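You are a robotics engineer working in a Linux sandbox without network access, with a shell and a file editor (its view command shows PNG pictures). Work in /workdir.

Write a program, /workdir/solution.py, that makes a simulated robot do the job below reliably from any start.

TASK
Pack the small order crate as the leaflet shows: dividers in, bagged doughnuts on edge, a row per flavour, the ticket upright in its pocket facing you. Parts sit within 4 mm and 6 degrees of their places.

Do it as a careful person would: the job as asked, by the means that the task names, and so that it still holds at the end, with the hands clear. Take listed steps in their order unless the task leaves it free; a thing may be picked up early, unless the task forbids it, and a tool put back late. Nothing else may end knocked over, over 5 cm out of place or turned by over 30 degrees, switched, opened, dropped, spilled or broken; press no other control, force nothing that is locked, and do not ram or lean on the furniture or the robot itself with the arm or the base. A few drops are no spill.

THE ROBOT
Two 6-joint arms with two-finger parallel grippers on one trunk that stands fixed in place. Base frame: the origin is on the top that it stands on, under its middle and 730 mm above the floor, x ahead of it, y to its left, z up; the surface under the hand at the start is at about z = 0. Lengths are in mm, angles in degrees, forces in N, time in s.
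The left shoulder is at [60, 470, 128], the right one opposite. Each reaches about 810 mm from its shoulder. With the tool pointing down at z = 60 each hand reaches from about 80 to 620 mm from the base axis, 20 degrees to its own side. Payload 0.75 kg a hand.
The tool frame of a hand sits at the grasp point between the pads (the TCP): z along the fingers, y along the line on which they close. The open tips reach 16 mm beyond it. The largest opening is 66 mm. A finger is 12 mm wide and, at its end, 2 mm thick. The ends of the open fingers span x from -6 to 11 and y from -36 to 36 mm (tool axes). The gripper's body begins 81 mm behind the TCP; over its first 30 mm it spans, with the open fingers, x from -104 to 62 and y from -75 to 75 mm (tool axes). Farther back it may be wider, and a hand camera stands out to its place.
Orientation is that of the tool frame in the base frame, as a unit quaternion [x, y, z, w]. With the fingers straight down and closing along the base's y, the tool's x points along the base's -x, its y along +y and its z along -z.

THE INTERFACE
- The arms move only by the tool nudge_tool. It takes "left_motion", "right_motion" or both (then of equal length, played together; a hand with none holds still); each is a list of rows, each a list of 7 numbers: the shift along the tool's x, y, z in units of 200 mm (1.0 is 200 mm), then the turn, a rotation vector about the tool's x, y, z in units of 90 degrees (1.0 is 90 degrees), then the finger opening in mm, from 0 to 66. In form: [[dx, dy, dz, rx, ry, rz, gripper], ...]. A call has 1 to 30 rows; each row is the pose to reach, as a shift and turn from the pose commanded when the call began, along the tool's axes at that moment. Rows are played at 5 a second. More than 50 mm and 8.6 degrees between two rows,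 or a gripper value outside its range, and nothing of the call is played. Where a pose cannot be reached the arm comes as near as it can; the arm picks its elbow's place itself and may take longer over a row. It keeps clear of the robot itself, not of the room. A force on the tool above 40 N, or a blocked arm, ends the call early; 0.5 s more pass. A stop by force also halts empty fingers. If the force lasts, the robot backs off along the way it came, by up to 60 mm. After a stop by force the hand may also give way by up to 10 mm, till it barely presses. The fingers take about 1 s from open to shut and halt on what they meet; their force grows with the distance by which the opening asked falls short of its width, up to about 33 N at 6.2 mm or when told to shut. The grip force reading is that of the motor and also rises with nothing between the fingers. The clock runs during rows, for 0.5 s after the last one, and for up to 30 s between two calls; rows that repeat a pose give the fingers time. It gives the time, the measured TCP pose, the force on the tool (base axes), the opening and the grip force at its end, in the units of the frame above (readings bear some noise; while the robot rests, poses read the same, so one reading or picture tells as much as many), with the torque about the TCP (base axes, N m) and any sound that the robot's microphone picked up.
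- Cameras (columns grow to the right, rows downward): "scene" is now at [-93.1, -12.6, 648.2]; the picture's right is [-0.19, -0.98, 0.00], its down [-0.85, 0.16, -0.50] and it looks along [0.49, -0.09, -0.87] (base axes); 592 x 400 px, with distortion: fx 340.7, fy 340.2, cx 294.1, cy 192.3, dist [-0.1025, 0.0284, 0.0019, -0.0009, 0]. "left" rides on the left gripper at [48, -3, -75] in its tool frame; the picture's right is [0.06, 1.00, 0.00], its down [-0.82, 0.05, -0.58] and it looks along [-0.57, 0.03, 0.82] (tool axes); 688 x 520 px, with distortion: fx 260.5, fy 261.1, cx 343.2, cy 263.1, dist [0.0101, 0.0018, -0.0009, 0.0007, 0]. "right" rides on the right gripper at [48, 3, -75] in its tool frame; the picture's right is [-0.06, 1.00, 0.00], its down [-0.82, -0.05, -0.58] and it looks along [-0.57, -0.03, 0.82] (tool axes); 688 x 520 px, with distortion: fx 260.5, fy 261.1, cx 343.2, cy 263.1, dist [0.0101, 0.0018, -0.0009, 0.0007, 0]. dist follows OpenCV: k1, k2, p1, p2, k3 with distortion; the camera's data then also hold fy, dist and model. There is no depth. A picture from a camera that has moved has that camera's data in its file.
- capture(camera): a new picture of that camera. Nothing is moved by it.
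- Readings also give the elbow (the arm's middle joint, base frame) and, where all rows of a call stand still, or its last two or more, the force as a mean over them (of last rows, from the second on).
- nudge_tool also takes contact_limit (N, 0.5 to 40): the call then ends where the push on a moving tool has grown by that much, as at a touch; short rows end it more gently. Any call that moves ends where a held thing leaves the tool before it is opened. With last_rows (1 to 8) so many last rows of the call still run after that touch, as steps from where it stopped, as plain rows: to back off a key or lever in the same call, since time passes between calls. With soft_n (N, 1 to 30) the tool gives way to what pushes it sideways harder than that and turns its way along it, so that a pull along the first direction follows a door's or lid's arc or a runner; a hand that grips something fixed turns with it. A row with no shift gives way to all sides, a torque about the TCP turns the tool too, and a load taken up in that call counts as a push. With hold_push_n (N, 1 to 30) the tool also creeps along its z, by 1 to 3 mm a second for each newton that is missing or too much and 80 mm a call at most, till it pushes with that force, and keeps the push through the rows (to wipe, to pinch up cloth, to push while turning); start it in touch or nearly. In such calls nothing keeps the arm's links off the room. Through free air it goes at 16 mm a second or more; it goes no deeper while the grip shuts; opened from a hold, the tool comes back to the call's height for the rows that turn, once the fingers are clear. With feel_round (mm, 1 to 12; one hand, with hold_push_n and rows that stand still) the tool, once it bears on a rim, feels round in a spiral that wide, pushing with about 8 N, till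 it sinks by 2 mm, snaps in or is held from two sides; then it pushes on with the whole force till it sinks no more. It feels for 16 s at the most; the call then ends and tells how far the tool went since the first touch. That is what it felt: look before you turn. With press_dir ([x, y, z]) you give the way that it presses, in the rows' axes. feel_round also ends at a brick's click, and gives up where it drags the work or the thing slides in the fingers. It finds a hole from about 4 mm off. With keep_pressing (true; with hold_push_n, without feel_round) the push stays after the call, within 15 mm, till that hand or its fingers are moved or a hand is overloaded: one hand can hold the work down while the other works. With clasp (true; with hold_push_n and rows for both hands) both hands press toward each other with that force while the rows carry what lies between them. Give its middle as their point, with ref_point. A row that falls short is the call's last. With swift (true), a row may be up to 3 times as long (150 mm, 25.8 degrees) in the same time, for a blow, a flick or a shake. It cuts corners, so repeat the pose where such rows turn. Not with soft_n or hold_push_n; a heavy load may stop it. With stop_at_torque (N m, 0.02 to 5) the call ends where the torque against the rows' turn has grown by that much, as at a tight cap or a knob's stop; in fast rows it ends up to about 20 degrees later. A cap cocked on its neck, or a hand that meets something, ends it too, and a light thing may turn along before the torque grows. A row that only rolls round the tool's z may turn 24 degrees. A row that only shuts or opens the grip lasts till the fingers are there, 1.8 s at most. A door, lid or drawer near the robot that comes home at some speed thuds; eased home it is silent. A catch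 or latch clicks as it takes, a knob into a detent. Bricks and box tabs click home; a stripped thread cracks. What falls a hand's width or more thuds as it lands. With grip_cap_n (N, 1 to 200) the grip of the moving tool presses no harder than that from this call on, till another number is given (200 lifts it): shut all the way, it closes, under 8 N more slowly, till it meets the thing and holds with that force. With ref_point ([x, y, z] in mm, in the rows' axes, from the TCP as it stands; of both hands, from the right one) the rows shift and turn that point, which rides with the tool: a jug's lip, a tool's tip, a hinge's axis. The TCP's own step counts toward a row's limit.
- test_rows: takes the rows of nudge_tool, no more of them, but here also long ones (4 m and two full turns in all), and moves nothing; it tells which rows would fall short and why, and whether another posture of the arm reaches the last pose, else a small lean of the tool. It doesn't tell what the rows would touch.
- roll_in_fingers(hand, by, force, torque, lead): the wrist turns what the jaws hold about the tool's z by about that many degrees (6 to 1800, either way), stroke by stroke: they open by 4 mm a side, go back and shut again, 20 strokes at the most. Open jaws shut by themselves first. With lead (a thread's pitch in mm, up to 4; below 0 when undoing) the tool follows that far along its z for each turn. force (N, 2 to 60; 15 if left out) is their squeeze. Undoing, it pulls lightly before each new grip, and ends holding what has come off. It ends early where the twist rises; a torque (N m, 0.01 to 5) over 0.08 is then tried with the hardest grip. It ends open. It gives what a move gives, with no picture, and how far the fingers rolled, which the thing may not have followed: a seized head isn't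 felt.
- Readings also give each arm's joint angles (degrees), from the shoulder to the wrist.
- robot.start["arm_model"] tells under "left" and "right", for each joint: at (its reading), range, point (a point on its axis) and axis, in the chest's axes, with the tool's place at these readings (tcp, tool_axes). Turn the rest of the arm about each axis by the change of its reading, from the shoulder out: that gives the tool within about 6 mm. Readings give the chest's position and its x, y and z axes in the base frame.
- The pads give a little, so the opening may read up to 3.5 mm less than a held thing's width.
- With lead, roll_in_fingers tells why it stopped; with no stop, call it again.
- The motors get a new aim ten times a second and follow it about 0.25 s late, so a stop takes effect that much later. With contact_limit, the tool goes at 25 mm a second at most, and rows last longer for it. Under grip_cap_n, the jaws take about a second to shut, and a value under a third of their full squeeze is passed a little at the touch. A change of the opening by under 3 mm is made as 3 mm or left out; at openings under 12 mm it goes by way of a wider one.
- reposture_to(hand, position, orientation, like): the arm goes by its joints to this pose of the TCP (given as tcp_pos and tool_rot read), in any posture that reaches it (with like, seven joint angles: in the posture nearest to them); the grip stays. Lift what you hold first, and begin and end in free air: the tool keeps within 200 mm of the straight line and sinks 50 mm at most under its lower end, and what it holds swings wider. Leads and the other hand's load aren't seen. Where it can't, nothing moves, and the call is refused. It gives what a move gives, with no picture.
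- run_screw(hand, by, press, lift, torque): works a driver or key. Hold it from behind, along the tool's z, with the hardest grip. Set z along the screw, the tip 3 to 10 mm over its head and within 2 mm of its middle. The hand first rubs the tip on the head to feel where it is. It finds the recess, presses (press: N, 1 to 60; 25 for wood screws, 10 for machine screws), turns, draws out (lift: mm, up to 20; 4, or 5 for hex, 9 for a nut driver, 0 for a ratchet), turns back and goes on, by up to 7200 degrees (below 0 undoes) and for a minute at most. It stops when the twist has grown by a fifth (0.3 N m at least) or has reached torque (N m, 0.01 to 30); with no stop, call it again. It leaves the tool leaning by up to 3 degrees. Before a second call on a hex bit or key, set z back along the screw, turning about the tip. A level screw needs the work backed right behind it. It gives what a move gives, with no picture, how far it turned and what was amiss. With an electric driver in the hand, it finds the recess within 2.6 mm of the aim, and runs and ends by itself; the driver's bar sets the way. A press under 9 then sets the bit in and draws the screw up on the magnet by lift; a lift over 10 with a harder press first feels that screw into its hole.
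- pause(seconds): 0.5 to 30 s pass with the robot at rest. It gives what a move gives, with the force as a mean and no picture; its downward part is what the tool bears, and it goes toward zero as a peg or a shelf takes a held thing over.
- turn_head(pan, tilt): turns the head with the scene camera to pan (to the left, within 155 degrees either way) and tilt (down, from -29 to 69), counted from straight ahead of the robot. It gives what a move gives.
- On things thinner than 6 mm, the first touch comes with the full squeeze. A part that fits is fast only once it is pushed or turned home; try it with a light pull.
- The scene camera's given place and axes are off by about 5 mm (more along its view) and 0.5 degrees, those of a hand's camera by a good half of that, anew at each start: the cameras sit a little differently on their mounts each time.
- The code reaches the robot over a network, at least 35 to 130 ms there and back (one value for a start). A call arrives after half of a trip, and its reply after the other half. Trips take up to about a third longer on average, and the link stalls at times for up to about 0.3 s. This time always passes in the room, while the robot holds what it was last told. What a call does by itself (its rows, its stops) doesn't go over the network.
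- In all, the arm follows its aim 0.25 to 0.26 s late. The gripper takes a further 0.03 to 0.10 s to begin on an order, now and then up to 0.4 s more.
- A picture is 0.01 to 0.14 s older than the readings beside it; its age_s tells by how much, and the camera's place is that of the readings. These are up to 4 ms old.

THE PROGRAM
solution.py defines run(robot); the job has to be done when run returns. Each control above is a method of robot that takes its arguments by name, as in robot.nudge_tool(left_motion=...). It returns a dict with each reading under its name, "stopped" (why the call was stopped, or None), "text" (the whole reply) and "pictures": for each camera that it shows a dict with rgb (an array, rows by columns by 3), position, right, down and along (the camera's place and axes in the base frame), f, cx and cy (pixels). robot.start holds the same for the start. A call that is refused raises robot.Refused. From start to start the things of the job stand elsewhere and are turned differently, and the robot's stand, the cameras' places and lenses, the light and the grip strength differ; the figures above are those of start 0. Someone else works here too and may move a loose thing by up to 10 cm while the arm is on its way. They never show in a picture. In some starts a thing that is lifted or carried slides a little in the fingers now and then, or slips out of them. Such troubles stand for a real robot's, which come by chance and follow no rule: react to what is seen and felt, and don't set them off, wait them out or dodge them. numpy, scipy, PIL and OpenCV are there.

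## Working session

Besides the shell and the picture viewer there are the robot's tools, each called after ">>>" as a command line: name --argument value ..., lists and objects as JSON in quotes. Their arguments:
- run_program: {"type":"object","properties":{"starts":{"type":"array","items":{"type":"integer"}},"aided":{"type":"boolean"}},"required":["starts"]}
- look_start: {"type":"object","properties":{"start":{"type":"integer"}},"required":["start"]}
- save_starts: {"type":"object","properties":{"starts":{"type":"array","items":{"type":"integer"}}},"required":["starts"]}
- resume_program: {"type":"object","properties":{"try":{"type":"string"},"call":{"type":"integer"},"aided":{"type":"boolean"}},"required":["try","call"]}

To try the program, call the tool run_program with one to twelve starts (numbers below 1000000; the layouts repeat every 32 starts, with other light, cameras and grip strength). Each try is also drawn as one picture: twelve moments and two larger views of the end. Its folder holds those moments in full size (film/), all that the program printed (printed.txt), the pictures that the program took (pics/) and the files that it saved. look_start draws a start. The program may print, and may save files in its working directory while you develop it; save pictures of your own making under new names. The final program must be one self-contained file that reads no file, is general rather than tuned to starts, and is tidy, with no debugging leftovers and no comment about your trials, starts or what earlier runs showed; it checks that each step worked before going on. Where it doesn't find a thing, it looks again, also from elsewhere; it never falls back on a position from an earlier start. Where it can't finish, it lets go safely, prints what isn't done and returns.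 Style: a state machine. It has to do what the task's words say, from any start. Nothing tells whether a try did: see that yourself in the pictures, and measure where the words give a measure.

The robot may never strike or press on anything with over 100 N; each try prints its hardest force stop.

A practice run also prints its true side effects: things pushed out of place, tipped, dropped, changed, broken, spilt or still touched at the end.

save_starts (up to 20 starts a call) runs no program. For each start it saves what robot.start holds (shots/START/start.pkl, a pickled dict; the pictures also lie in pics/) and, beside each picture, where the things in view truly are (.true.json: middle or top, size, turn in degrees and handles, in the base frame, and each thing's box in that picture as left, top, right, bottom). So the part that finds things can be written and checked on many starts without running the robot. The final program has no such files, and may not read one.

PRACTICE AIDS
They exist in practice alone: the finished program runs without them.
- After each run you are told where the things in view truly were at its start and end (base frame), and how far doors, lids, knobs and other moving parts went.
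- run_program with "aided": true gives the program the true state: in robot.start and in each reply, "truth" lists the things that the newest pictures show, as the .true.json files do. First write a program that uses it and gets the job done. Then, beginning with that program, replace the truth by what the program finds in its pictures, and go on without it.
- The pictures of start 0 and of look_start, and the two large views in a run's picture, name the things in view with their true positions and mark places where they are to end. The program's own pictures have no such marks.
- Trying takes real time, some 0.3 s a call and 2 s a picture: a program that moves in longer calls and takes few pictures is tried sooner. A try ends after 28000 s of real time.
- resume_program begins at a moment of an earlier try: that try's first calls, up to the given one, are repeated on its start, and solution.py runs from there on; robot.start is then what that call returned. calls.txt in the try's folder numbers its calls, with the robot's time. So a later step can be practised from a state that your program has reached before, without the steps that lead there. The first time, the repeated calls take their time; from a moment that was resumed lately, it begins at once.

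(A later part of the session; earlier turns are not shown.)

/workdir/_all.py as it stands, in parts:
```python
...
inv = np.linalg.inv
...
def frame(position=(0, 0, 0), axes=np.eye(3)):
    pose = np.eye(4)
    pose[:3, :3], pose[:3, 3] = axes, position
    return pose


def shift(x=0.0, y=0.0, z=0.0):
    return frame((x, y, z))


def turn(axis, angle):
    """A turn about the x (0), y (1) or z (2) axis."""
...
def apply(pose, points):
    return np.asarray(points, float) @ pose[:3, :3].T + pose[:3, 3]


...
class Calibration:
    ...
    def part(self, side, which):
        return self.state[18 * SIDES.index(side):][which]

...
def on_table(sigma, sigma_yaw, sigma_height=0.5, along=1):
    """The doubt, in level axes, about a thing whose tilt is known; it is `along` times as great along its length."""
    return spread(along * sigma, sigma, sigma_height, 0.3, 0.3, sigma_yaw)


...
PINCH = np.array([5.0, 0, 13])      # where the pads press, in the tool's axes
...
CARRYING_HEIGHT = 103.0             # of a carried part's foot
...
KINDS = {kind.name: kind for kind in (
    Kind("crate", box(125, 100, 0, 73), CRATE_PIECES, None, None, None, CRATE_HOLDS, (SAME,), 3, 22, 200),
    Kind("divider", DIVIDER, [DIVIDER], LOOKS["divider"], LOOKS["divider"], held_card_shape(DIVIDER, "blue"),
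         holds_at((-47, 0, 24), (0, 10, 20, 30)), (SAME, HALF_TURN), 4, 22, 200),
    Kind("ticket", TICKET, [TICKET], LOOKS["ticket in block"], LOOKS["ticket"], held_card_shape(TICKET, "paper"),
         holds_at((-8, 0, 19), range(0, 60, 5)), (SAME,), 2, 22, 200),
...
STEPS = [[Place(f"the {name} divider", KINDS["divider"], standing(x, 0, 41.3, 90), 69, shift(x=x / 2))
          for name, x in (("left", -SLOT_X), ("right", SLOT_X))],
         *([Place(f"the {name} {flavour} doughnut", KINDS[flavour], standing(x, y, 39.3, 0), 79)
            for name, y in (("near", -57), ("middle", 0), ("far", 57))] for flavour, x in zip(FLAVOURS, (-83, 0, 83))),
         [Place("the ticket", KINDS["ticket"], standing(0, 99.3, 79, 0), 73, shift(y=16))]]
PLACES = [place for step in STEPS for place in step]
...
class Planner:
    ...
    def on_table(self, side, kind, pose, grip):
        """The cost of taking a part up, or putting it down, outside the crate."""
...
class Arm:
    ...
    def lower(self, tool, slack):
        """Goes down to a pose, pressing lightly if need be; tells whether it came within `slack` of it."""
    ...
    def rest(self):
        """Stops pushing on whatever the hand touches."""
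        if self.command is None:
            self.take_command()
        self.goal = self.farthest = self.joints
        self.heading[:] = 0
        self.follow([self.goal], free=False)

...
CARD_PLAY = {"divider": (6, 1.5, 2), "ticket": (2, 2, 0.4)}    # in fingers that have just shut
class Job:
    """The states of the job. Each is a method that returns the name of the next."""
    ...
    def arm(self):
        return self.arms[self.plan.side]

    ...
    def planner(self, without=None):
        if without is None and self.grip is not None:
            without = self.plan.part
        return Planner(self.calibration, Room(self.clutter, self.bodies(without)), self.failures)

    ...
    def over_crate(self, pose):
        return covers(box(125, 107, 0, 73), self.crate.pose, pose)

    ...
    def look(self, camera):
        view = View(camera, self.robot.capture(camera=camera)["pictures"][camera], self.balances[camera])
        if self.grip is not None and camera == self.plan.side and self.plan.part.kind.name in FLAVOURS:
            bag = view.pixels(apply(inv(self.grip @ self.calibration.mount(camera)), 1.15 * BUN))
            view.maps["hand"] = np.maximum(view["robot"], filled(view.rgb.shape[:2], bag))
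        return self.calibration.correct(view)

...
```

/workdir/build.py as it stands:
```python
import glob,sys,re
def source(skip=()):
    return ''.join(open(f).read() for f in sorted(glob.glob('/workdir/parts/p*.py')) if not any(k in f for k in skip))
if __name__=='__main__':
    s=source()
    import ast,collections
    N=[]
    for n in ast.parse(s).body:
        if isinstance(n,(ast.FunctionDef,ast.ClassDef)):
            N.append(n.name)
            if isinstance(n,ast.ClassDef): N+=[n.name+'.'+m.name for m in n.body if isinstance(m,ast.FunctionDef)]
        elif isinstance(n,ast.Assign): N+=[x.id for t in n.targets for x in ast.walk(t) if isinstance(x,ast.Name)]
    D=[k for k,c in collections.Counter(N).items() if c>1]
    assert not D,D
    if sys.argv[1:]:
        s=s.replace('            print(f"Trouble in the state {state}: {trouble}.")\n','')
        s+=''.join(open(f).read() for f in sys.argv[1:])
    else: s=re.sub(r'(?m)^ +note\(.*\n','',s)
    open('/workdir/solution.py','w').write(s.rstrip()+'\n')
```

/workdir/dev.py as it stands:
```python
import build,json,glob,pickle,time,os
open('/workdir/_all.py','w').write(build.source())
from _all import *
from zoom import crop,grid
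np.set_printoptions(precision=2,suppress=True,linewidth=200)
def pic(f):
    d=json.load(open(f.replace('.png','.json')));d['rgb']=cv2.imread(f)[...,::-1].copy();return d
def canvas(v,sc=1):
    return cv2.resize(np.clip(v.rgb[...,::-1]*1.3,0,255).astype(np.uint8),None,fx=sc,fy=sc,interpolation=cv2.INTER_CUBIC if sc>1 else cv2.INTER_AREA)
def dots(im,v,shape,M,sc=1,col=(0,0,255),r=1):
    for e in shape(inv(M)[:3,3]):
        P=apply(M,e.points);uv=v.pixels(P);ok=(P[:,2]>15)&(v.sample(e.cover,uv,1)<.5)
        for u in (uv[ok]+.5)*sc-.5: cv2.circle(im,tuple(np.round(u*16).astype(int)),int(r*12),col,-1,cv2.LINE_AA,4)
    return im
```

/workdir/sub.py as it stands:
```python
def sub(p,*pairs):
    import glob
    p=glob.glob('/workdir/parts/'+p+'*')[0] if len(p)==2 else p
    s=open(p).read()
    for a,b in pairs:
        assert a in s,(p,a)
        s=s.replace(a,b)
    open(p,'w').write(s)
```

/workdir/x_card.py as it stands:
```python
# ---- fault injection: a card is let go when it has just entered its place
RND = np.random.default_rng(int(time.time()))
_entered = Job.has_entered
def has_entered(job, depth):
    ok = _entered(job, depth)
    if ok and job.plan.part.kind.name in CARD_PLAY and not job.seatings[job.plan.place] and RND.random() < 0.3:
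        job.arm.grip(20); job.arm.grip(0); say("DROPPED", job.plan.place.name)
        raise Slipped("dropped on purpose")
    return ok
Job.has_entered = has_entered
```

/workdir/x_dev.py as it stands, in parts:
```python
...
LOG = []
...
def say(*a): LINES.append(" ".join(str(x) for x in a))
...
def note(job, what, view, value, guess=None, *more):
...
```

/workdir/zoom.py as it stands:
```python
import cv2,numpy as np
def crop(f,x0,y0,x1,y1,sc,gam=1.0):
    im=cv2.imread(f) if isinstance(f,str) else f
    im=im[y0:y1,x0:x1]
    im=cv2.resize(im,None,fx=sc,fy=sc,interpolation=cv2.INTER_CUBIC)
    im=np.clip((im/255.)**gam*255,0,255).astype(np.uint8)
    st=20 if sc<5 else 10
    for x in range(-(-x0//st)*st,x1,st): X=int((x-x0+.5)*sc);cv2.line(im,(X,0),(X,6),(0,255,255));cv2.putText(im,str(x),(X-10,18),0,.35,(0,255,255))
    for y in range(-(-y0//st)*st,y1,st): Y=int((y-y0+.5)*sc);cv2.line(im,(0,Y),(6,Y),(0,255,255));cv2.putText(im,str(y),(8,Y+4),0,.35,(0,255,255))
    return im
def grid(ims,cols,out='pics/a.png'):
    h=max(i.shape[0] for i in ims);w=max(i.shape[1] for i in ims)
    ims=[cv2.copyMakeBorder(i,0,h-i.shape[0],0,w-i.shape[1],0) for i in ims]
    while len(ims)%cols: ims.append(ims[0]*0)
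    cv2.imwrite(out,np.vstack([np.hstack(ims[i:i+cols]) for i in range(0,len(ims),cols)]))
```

View /workdir/pics/a.png

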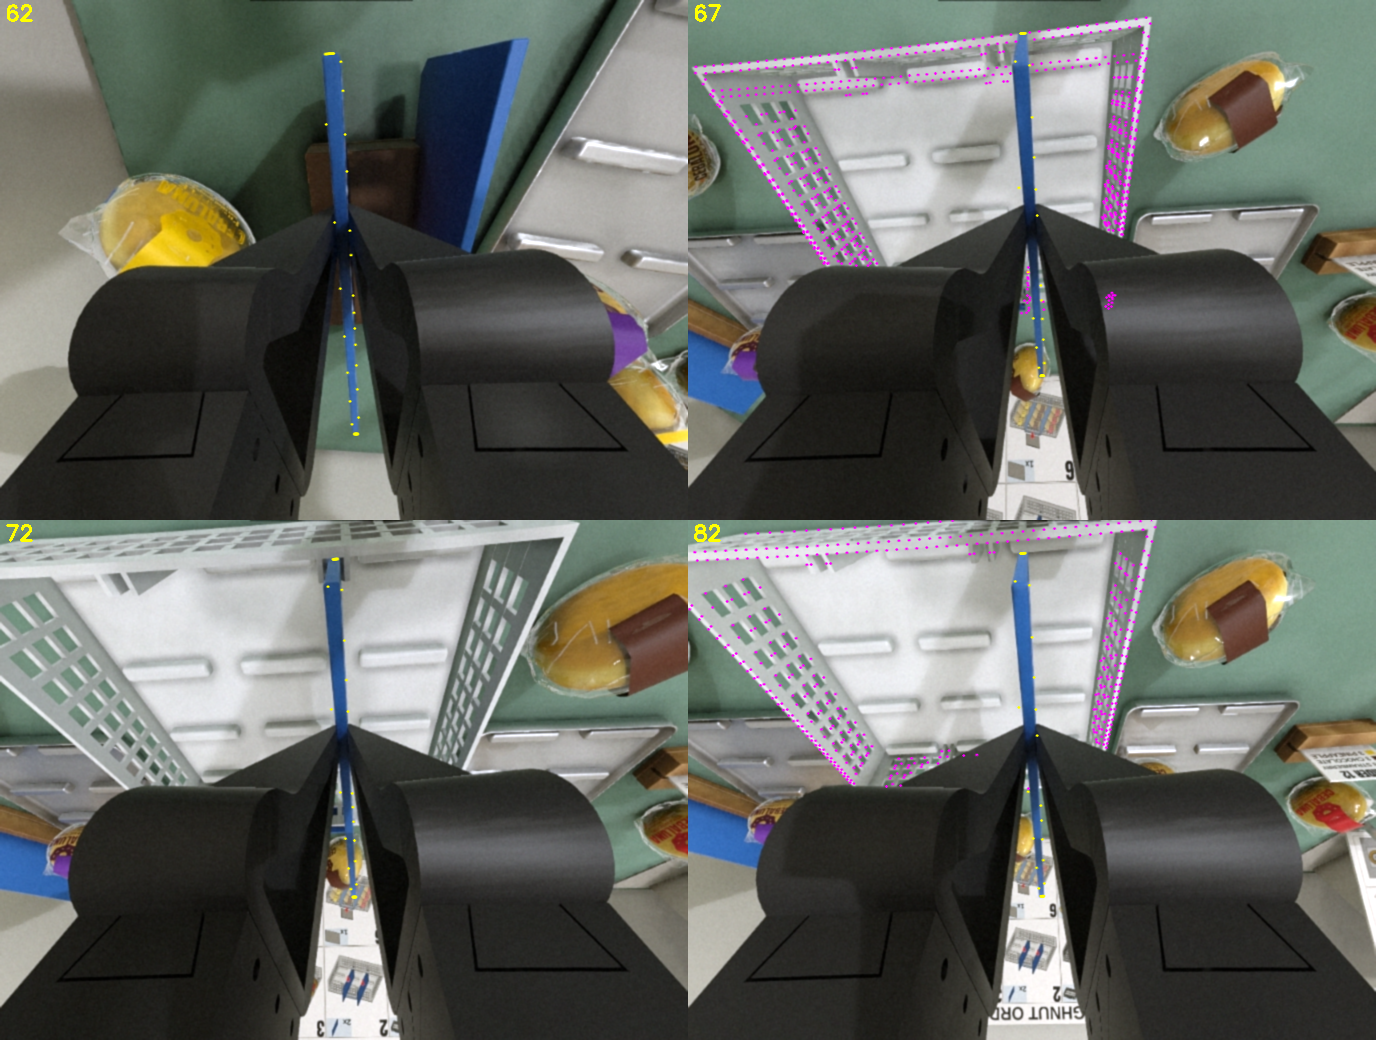

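```bash
cd /workdir && sed -n 1,249p parts/p3_vision.py
```

```text
# ---------------------------------------------------------------------------- pictures

TABLE_TINT = np.array([-0.205, -0.095])   # log(red / green), log(blue / green) against grey
TABLE_GREEN = 105.0


class Balance:
    """One camera's colour cast and brightness, learnt from the table and the grey things."""
    BIN, REACH = 0.0125, 0.8

    def __init__(self):
        self.counts = self.greens = 0

    def correct(self, rgb):
        pixels = cv2.blur(rgb.astype(np.float32), (4, 4))[::4, ::4].reshape(-1, 3)
        pixels = pixels[(pixels.max(1) > 45) & (pixels.max(1) < 245)]
        tint = np.log((pixels[:, [0, 2]] + 8) / (pixels[:, 1:2] + 8))
        bins = dict(bins=round(2 * self.REACH / self.BIN), range=[(-self.REACH, self.REACH)] * 2)
        self.counts = self.counts + np.histogram2d(*tint.T, **bins)[0]
        self.greens = self.greens + np.histogram2d(*tint.T, weights=pixels[:, 1], **bins)[0]
        counts = cv2.GaussianBlur(self.counts, (0, 0), 1.5) + 1e-6
        offset = np.round(TABLE_TINT / self.BIN).astype(int)
        both = np.sqrt(counts) * np.sqrt(np.roll(counts, -offset, (0, 1)))
        peak = np.array(np.unravel_index(both.argmax(), both.shape))
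        table = tuple(peak + offset)
        green = cv2.GaussianBlur(self.greens, (0, 0), 1.5)[table] / counts[table]
        red, blue = np.exp(-((peak + 0.5) * self.BIN - self.REACH))
        gains = np.array([red, 1, blue]) * TABLE_GREEN / np.clip(green, 50, 160)
        return (rgb * gains).astype(np.float32)


class View:
    """A picture with its camera, and maps that tell how much each pixel looks like a material."""

    def __init__(self, camera, picture, balance):
        self.camera = camera
        axes = np.array([picture["right"], picture["down"], picture["along"]], float).T
        self.stated = frame(picture["position"], Rotation.from_matrix(axes).as_matrix())
        self.pose, self.doubt = self.stated, spread(0, 0, 0, 0, 0, 0)
        self.focal = np.array([picture["f"], picture.get("fy", picture["f"])], float)
        self.centre = np.array([picture["cx"], picture["cy"]], float)
        self.dist = np.array(picture.get("dist", [0] * 5), float)
        self.rgb = cv2.GaussianBlur(balance.correct(picture["rgb"]), (0, 0), 0.7)
        self.size = np.array(self.rgb.shape[1::-1])
        self.maps = {}

    def pixels(self, points):
        """Where points, given in the camera's axes, show in the picture."""
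        depth = np.maximum(points[..., 2], 1)
        x, y = points[..., 0] / depth, points[..., 1] / depth
        k1, k2, p1, p2, k3 = self.dist
        r = np.minimum(x * x + y * y, 4)
        radial = 1 + r * (k1 + r * (k2 + r * k3))
        return np.stack([x * radial + 2 * p1 * x * y + p2 * (r + 2 * x * x),
                         y * radial + p1 * (r + 2 * y * y) + 2 * p2 * x * y], -1) * self.focal + self.centre

    def project(self, points):
        return self.pixels(apply(inv(self.pose), points))

    def ground(self, pixels, height):
        """The points at that height which show at these pixels."""
        matrix = np.array([[self.focal[0], 0, self.centre[0]], [0, self.focal[1], self.centre[1]], [0, 0, 1]])
        flat = cv2.undistortPoints(np.asarray(pixels, float).reshape(-1, 1, 2), matrix, self.dist)[:, 0]
        rays = np.c_[flat, np.ones(len(flat))] @ self.pose[:3, :3].T
        return self.pose[:3, 3] + rays * ((height - self.pose[2, 3]) / np.minimum(rays[:, 2:], -1e-3))

    def sample(self, name, pixels, outside=0.0):
        flat = np.asarray(pixels, np.float32).reshape(-1, 2)
        flat = np.r_[flat, np.zeros((-len(flat) % 256 + 256, 2), np.float32)].reshape(-1, 256, 2)
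        values = cv2.remap(self[name], flat, None, cv2.INTER_LINEAR, borderValue=outside)
        return values.ravel()[:np.size(pixels) // 2].reshape(np.shape(pixels)[:-1])

    @cached_property
    def tints(self):
        red, green, blue = np.moveaxis(np.log(self.rgb + 8), 2, 0)
        return red - green, blue - green, self.rgb.max(2)

    def __getitem__(self, name):
        if name not in self.maps:
            self.maps[name] = np.asarray(MAPS[name](self, *self.tints), np.float32)
        return self.maps[name]


def grown(mask, pixels):
    disc = cv2.getStructuringElement(cv2.MORPH_ELLIPSE, (2 * abs(pixels) + 1,) * 2)
    return (cv2.dilate if pixels > 0 else cv2.erode)(np.asarray(mask, np.uint8), disc)


# Each map is made from the view, log(red / green), log(blue / green) and the brightest channel.
MAPS = {
    "light": lambda v, r, b, top: np.log(v.rgb.mean(2) + 15) * 4,
    "bright": lambda v, r, b, top: top / 60,
    "nothing": lambda v, r, b, top: 0 * top,
    "table": lambda v, r, b, top: ramp(r, -0.05, -0.16) * ramp(b, 0.12, 0.0) * ramp(top, 25, 40),
    "not table": lambda v, r, b, top: 1 - v["table"],
    "blue": lambda v, r, b, top: ramp(b - r, 0.3, 0.8) * ramp(r, 0, -0.15),
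    "warm": lambda v, r, b, top: ramp(r - b, 0.1, 0.7) * ramp(top, 25, 40),
    "bun": lambda v, r, b, top: ramp(b, -0.15, -0.45) * ramp(r, -0.05, 0.05) * ramp(r, 0.42, 0.28) * ramp(top, 45, 70),
    "strawberry": lambda v, r, b, top: ramp(r, 0.5, 1.0) * ramp(b, 0.45, 0.25),
    "chocolate": lambda v, r, b, top: (ramp(r + b / 2, 0.03, 0.22) * ramp(r, 0.8, 0.6) * ramp(b, 0.2, 0.05)
                                       * ramp(top, 135, 105) * ramp(top, 18, 30)),
    "pineapple": lambda v, r, b, top: ramp(b, -0.75, -1.5) * ramp(r, 0.45, 0.3),
    "blueberry": lambda v, r, b, top: ramp(b, 0.2, 0.55) * ramp(r, 0, 0.25),
    "dough": lambda v, r, b, top: v["bun"] * (1 - v["pineapple"]),
    "wood": lambda v, r, b, top: ramp(r, 0.1, 0.28) * ramp(r, 0.8, 0.65) * ramp(b, -0.1, -0.28) * ramp(b, -1.0, -0.8),
    "paper": lambda v, r, b, top: np.log(v.rgb.min(2) + 15) * 3,
    "coloured": lambda v, r, b, top: ramp(np.hypot(r, b), 0.3, 0.5),
    "robot": lambda v, r, b, top: grown(grown((top < 48) & (np.hypot(r, b) < 0.25), -3), 6),
    "hand": lambda v, r, b, top: v["robot"],
    "not crate": lambda v, r, b, top: np.maximum(v["hand"], grown(v["coloured"] > 0.5, 2)),
}

# ---------------------------------------------------------------------------- fitting shapes to pictures

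# Points on edges of a shape, the edges' directions, the directions in which `feature` is higher
# (zero: either way) and the map that tells where they may be hidden.
Edges = namedtuple("Edges", "points along inward feature cover")
Fit = namedtuple("Fit", "pose doubt score share")


def lines(segments, feature, cover="robot", spacing=5.0):
    """Edges from (start, end, inward) triples."""
    start, end, inward = np.moveaxis(np.asarray(segments, float).reshape(-1, 3, 3), 1, 0)
    counts = np.maximum(1, np.round(norm(end - start, axis=1) / spacing)).astype(int)
    which = np.repeat(np.arange(len(counts)), counts)
    share = (np.arange(len(which)) - (np.cumsum(counts) - counts)[which] + 0.5) / counts[which]
    return Edges(start[which] + share[:, None] * (end - start)[which], unit(end - start)[which], inward[which], feature, cover)


def outline(corners, eye, feature, spacing=5.0, cover="robot"):
    """The silhouette of the convex body with these corners."""
    middle = corners.mean(0)
    ahead = unit(middle - eye)
    right = unit(np.cross(ahead, [0.3, 0.9, 0.1]))
    sight = (corners - eye) @ np.array([right, np.cross(ahead, right), ahead]).T
    hull = cv2.convexHull((1000 * sight[:, :2] / np.maximum(sight[:, 2:], 1)).astype(np.float32), returnPoints=False)
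    start = corners[hull[:, 0]]
    end = np.roll(start, 1, 0)
    shortening = np.maximum(norm(np.cross(unit(end - start), unit(start + end - 2 * eye)), axis=1), 0.01)
    return lines(np.stack([start, end, unit(middle - (start + end) / 2)], 1), feature, cover, spacing / shortening)


def only(edges, keep):
    return Edges(*(part[keep] for part in edges[:3]), *edges[3:])


def placed(shape, pose):
    """A shape in the axes in which its pose is given."""
    axes = pose[:3, :3].T
    return lambda eye: [Edges(apply(pose, edges.points), edges.along @ axes, edges.inward @ axes, *edges[3:])
                        for edges in shape(apply(inv(pose), eye))]


def find_edges(view, edges, pose, reach):
    """Seeks each edge within `reach` pixels across its expected place.

    Gives, for the points in sight, the offsets found, the edges' strengths (0 to 1), how the
    expected places depend on the pose, and those points' edges.
    """
    points = apply(pose, edges.points)
    at = view.pixels(points)
    seen = (points[:, 2] > 15) & (view.sample(edges.cover, at, 1) < 0.5) & (abs(at - view.size / 2) < view.size / 2 - 4).all(1)
    edges, points, at = only(edges, seen), points[seen], at[seen]
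    across = unit(view.pixels(points + edges.along @ pose[:3, :3].T) - at)[:, ::-1] * [-1, 1]
    side = np.sign(((view.pixels(points + edges.inward @ pose[:3, :3].T) - at) * across).sum(1))[:, None]
    steps = np.arange(-reach - 1, reach + 1.1, 0.5)
    comb = at[:, None] + steps[:, None] * across[:, None]
    profile, hidden = view.sample(edges.feature, comb), view.sample(edges.cover, comb, 1) > 0
    slope = profile[:, 4:] - profile[:, :-4]
    slope = np.where(side == 0, abs(slope), slope * side) * ~(hidden[:, 4:] | hidden[:, :-4])
    steps = steps[2:-2]
    best = (np.minimum(slope, 0.7) + 0.1 * slope - 0.25 * abs(steps) / reach).argmax(1).clip(1, len(steps) - 2)
    before, peak, after = (slope[np.arange(len(best)), best + k] for k in (-1, 0, 1))
    offset = steps[best] + 0.5 * np.clip(0.5 * (before - after) / np.minimum(before - 2 * peak + after, -1e-6), -1, 1)
    gain = across * view.focal / points[:, 2:]
    pull = np.c_[gain, -(gain * points[:, :2]).sum(1) / points[:, 2]] @ pose[:3, :3]
    return offset, ramp(peak, 0.1, 0.4), np.c_[pull, np.cross(edges.points, pull) * RAD], edges


def tailored(view, shape, pose):
    """The edges of a shape that show clearly at this pose (in the camera's axes), moved to where they show."""
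    clear = []
    for edges in shape(inv(pose)[:3, 3]):
        offset, strength, slopes, edges = find_edges(view, edges, pose, 8)
        way = slopes[:, :3] / norm(slopes[:, :3], axis=1, keepdims=True) ** 2
        clear.append(only(edges._replace(points=edges.points + offset[:, None] * way), strength > 0.6))
    return lambda eye: clear


def track(sights, shape, pose, guess, weight, reaches):
    """Pulls a pose onto the edges, held to `guess` with `weight`.

    A sight is a view with the matrix that takes the pose into its camera's axes.
    """
    for reach in reaches:
        found = [find_edges(view, edges, seen @ pose, reach)[:3] for view, seen in sights for edges in shape(inv(seen @ pose)[:3, 3])]
        offset, strength, slopes = (np.concatenate(part) for part in zip(*found))
        drift, step = between(guess, pose), np.zeros(6)
        for _ in range(4):
            miss = offset - slopes @ step
            trust = strength / (1 + (miss / (0.3 * reach)) ** 2) ** 2 / (1 + 0.6 * reach) ** 2
            known = slopes.T @ (slopes * trust[:, None]) + weight
            step = np.linalg.solve(known, slopes.T @ (trust * offset) - weight @ drift)
        pose = pose @ moved(step)
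    match = strength * np.exp(-(miss / (0.5 * reach)) ** 2)
    score = (match - 0.25).sum() - 0.5 * (drift + step) @ weight @ (drift + step)
    return Fit(pose, inv(known), score, match.sum() / max(len(match), 10))


def fit(view, shape, guess, doubt, rough=None, rounds=2):
    """The best pose, in the camera's axes, of a shape that is expected at `guess` with `doubt`.

    A shape is a function from the eye's place, in the shape's axes, to a list of Edges.
    Rounds of random starts are drawn in turn from the doubt and from near the best pose so far;
    then that pose is slid along its length, which only its ends tell.
    """
    sights, weight, random = [(view, np.eye(4))], inv(doubt), np.random.default_rng(0)
    slopes = np.concatenate([find_edges(view, edges, guess, 2)[2] for edges in shape(inv(guess)[:3, 3])])
    blur = np.sqrt(((slopes @ doubt) * slopes).sum() / max(len(slopes), 1))
    reaches = [reach for reach in (24, 14, 8, 5, 3) if reach <= max(2 * blur, 5)]
    fine = (7, 5, 3, 2, 2) if blur > 3 else (3, 2, 2)
    best = track(sights, shape, guess, guess, weight, (*reaches[:-2], *fine))

    def best_of(poses):
        return max([best] + [track(sights, shape, pose, guess, weight, fine) for pose in poses], key=lambda f: f.score)

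    for k in range(rounds):
        centre, scale = (best.pose, 0.3) if k % 3 else (guess, 1)
        starts = [track(sights, rough or shape, centre @ moved(change), guess, weight, reaches)
                  for change in random.multivariate_normal(np.zeros(6), doubt * scale, 10)]
        best = best_of(start.pose for start in sorted(starts, key=lambda start: -start.score)[:3])
    span = 2.5 * np.sqrt(doubt[0, 0])
    slides = np.linspace(-span, span, max(10, int(span / 2)) * (rounds > 0))
    return best_of(best.pose @ shift(x=slide) for slide in slides)


def locate(view, shape, guess, doubt, rough=None, rounds=2):
    """Like `fit`, but with both poses in the base frame and the camera's own doubt added."""
    guess = inv(view.pose) @ guess
    lever = carry(inv(guess))
    found = fit(view, shape, guess, doubt + lever @ view.doubt @ lever.T, rough, rounds)
    return found._replace(pose=view.pose @ found.pose)


def on_table(sigma, sigma_yaw, sigma_height=0.5, along=1):
    """The doubt, in level axes, about a thing whose tilt is known; it is `along` times as great along its length."""
    return spread(along * sigma, sigma, sigma_height, 0.3, 0.3, sigma_yaw)
```

```bash
cd /workdir && sed -n 1,110p parts/p5_search.py
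```

```text
# ---------------------------------------------------------------------------- finding things on the table

CELL = 5.0
GRID = np.stack(np.meshgrid(np.arange(-200, 850, CELL), np.arange(-1000, 800, CELL), [0.0], indexing="ij"), -1)[:, :, 0]


def upright(pose, height):
    return levelled(pose, shift(z=height))


def filled(size, corners):
    return cv2.fillConvexPoly(np.zeros(size, np.uint8), cv2.convexHull(np.round(corners).astype(np.int32)), 1) > 0


def gap(a, b):
    """The distance along the table between two poses."""
    return norm(a[:2, 3] - b[:2, 3])


def covers(body, pose, other):
    """Whether the middle of `other` lies over a box-shaped body."""
    return bool((abs(apply(inv(pose), other[:3, 3])) < body.max(0))[:2].all())


def distinct(fits, apart):
    """The fits from the best down, without those that lie near a better one."""
    kept = []
    for found in sorted(fits, key=lambda f: -f.score):
        if all(gap(found.pose, other.pose) > apart for other in kept):
            kept.append(found)
    return kept


def blobs(view, name, height, least, most=np.inf):
    """The middles of the patches of a material whose areas (mm², at that height) lie in a range."""
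    _, _, stats, centres = cv2.connectedComponentsWithStats((view[name] > 0.5).astype(np.uint8))
    if len(centres) < 2:
        return []
    middles = view.ground(centres[1:], height)
    areas = stats[1:, cv2.CC_STAT_AREA] * (apply(inv(view.pose), middles)[:, 2] / view.focal[0]) ** 2
    keep = (areas > least) & (areas < most) & (middles > GRID[0, 0] - Z).all(1) & (middles[:, :2] < GRID[-1, -1, :2]).all(1)
    return list(middles[keep][np.argsort(-areas[keep])])


def rectangles(view, half_x, half_y, height, count):
    """Poses at which a rectangle of this size best covers something that lies clear on the table."""
    taken = view.sample("not table", view.project(GRID[::2, ::2] + Z * height), 0.5)
    cells = np.stack(np.meshgrid(*[np.arange(-20, 21) * 2 * CELL] * 2, [0.0], indexing="ij"), -1)[:, :, 0]
    yaws, scores = np.arange(0, 180, 10), []
    for yaw in yaws:
        beyond = (abs(apply(turn(2, -yaw), cells)[..., :2]) - (half_x, half_y)).max(-1)
        inside, around = beyond < 0, (beyond > 8) & (beyond < 35)
        scores.append(cv2.filter2D(taken, -1, 2 * inside / inside.sum() - around / around.sum()))
    scores, poses = np.array(scores), []
    for _ in range(count):
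        k, i, j = np.unravel_index(scores.argmax(), scores.shape)
        poses.append(standing(*GRID[2 * i, 2 * j], yaws[k]))
        scores[abs(wrap(yaws - yaws[k], 180)) < 35, max(i - 5, 0):i + 6, max(j - 5, 0):j + 6] = 0
    return poses


def find_crate(view):
    fits = [locate(view, crate_outline, seed, on_table(12, 5)) for seed in rectangles(view, 130, 102, 45, 8)]
    best = max(fits, key=lambda f: f.score)
    return upright(best.pose, 0) if best.score > 25 else None


def shown(view, name, pose, centre, half):
    """How much of a box-shaped spot of a thing shows as that material."""
    spots = np.array(list(product(np.linspace(-1, 1, 4), repeat=3))) * half + centre
    return view.sample(name, view.project(apply(pose, spots))).mean()


def recognise(view, look, guess, doubt, rounds):
    """A fit of a thing of known height and tilt, scored from 0 to 1 by its edges and its colours together."""
    level = carry(turn(2, -yaw_of(guess)) @ frame(axes=guess[:3, :3]))
    found = locate(view, look.shape, guess, level.T @ doubt @ level, rounds=rounds)
    return found._replace(pose=levelled(found.pose, guess), score=found.share * look.likeness(view, found.pose))


def search(view, look, seeds, doubt, least, apart):
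    """The fits, best first, that score over `least`."""
    fits = [found for found in distinct([recognise(view, look, seed, doubt, 0) for seed in seeds], apart) if found.score > least / 3]
    fits += [recognise(view, look, found.pose, doubt, 2) for found in fits[:5]]
    return [found for found in distinct(fits, apart) if found.score > least]


def seeds_at(middles, height, step):
    return [standing(x, y, height, yaw) for x, y, _ in middles for yaw in range(0, 180, step)]


def tray_likeness(view, pose):
    around = sorted(shown(view, "table", pose, 115 * way, 70 * abs(way[[1, 0, 2]]) + 5 * abs(way)) for way in (X, -X, Y, -Y))
    return (1 - shown(view, "table", pose, 10 * Z, (75, 85, 0))) * ramp(around[1], 0.05, 0.3)


def resemblance(views, flavour, poses):
    """How well doughnuts at these poses, however they lie, would explain the colours in the views."""
    shares = []
    for name, skin in (("dough", BUN_SKIN), (flavour, BAND_SKIN)):
        matches, weights = 0.4, 1.0
        for view in views:
            seen = (inv(view.pose) @ poses).swapaxes(-1, -2)
            points = skin[:, 0] @ seen[..., :3, :3] + seen[..., 3:, :3]
            pixels = view.pixels(points)
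            facing = ramp((unit(points) * (skin[:, 1] @ seen[..., :3, :3])).sum(-1), -0.2, -0.6) * (1 - view.sample("robot", pixels, 1))
            matches, weights = matches + (facing * view.sample(name, pixels)).sum(-1), weights + facing.sum(-1)
        shares.append(matches / weights)
    return np.sqrt(np.prod(shares, 0))
```

```bash
cd /workdir && export OMP_NUM_THREADS=1 OPENBLAS_NUM_THREADS=1; cp -r parts parts_v8; cat > x_cards.py <<'E'
# ---- fault injection: cards only; each is taken askew while the job believes it sits square
STEPS[:] = [STEPS[0], STEPS[-1]]
PLACES[:] = [place for step in STEPS for place in step]
RND = np.random.default_rng(int(time.time()))
_grasp = Job.grasp
def grasp(job):
    plan, kind = job.plan, job.plan.part.kind
    if kind.name not in CARD_PLAY or job.seatings[plan.place] or job.over_crate(plan.part.pose): return _grasp(job)
    for _ in range(20):
        swing, down = (RND.uniform(-20, 20), RND.uniform(0, 8)) if kind.name == "ticket" else (RND.uniform(-6, 22), RND.uniform(0, 4))
        pinch = plan.hold.tool @ frame(PINCH)
        tool = shift(z=down) @ pinch @ turn(1, swing * (1 if kind.name == "ticket" else SIGN)) @ frame(-PINCH)
        if job.planner(plan.part).on_table(plan.side, kind, plan.part.pose, tool) < 6: break
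    else: return _grasp(job)
    job.plan = plan._replace(hold=plan.hold._replace(tool=tool))
    try: state = _grasp(job)
    finally: job.plan = plan
    job.grip = job.grip @ inv(tool) @ plan.hold.tool
    say("SWUNG", kind.name, "%.0f %.0f" % (swing, down))
    return state
SIGN = 1
Job.grasp = grasp
E
cat > x_head.py <<'E'
_follow = Job.follow_grip
def follow_grip(job, view, *a):
    if job.plan.part.kind.name in CARD_PLAY and not a:
        job.robot.turn_head(pan=float(np.degrees(np.arctan2(job.arm.tool[1, 3], job.arm.tool[0, 3] + 90))), tilt=55)
        v = job.look("scene")
        LOG.append(("head", job.robot.n, "scene", v.pose, v.doubt, None, job.arm.tool, job.plan.part.kind.name, job.grip))
    return _follow(job, view, *a)
Job.follow_grip = follow_grip
E
python - <<'E'
from sub import sub
sub('p6',('''    return max(CARRYING_HEIGHT - pose[2, 3] - kind.body[:, 2].min() + 30 * (kind.name == "crate"), 45)''','''    return max(CARRYING_HEIGHT - pose[2, 3] - kind.body[:, 2].min() + DROOP.get(kind.name, 0), 45)'''),
('''SLACK = 3.0 ''','''DROOP = {"crate": 30, "divider": 40}    # how far the long parts may swing down in the fingers
SLACK = 3.0 '''))
E
python - <<'E'
from dev import *
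h=KINDS['divider'].holds[0]
pinch=h.tool@frame(PINCH)
tool=pinch@turn(1,15)@frame(-PINCH)
# the divider's pose when the tool is where the nominal hold has it
P=h.tool@inv(tool)
print(apply(P,[(92,0,-38),(-92,0,-38)]))
E
python t_plan3.py 2>&1 | tail -34 | cut -c1-150
```

```text
[[103.31   0.     0.09]
 [-74.42   0.   -47.53]]
13 051 r r l r l r r l r r l> r l
14 044 r>C220,0,-90 r r l l r l l r r r l l
15 049 r r r r l r l l r r l l
15 038 r r r r l r l l r r l l
16 033 r r l l r l l r r r l l
17 046 l>C220,-40,-90 r r l l l r l l> l r l r> r l
18 046 r>C290,-190,-90 r r r r r r r l> r r r r r
18 049 r>C280,-190,-90 r r r r r r r l> r r r r r
20 049 r>(4)C190,-60,-90 r r l l r l l r r r l l
20 047 r>C190,-70,-90 r r l l r r l l r r l l
20 044 r>(5)C180,-70,-90 r r l r l r l l r r l l
21 051 l>C220,-10,-90 r r l l r l r l r r l l
21 043 l>C220,-10,-90 r r l l r l r l r r l l
22 047 r r r l l r r l r r l> r l
22 051 r r l r l r r l r r l> r l
23 049 r>(9)C250,-250,-90 r r r r r r r r r r r> r r
23 043 r>(9)C250,-250,-90 r r r r r r r r r r r r
24 051 r>C210,-10,-90 r r l l r r l l r r l l
24 034 r>C220,-30,-90 r r l l r l l r r r l l
25 050 r r l l r r l l r r l l
25 048 r r l l r r l l r r l l
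25 049 r r l l r r l l r r l l
26 034 r r r l l r l l r r l> r l(5)
26 044 r r r l l r l l r r l> r l(11)
27 034 r>C220,-70,-90 r r r l l l r l r r r l
27 051 r>C220,-70,-90 r r l r l l r l r r r l
28 043 r r r r r r l> r l> r r r r> r r
28 051 r r r r r r l> r l> r r r r> r r
29 039 r r l r l> l r r l r r l l
29 049 r r l r l> l r r l r r l l
30 039 r r r l l r l l r r r l
30 050 r r r l l r l l r r r l
30 044 r r r l l r l l r r r l
31 034 r>C290,-70,-90 r r l r l r l l r r r l
```

```bash
cd /workdir && export OMP_NUM_THREADS=1 OPENBLAS_NUM_THREADS=1; sed -i 's/^SIGN = 1/SIGN = -1/' x_cards.py; python - <<'E'
from sub import sub
sub('p8',('''        entered = arm.lower(tool(depth - 12), 5) and self.has_entered(6)
        note(self, "entered", None, entered)
        seated = entered and (arm.lower(tool(0), 1.5) or arm.tool[2, 3] - tool(0)[2, 3] < 4)
        note(self, "seated", None, seated)
        arm.rest()
''','''        entered = arm.lower(tool(depth - 12), 5) and self.has_entered()
        note(self, "entered", None, entered)
        seated = entered and (arm.lower(tool(0), 1.5) or arm.tool[2, 3] - tool(0)[2, 3] < 4)
        note(self, "seated", None, seated)
        arm.rest()
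        if entered and not seated and kind.name in CARD_PLAY:    # it is wedged askew, and drops in once it is let go
            seated = self.has_entered()
'''),
('''    def has_entered(self, depth):
        """Whether both ends of the held part are so far inside their place; one may have caught on the rim and swung."""''','''    def has_entered(self):
        """Whether both ends of the held part are inside their place; one may have caught on the rim and swung."""'''),
('''        return shows and feet.max() < place.mouth - depth and (kind.name != "ticket" or np.ptp(feet) < 7)''',
'''        return shows and feet.max() < place.mouth - (4 if kind.name in CARD_PLAY else 6) and (kind.name != "ticket" or np.ptp(feet) < 7)'''))
E
sed -i 's/def has_entered(job, depth)/def has_entered(job)/; s/_entered(job, depth)/_entered(job)/' x_card.py
python build.py x_dev.py x_cards.py x_head.py && python -c "import solution"
```

```text
(no output)
```

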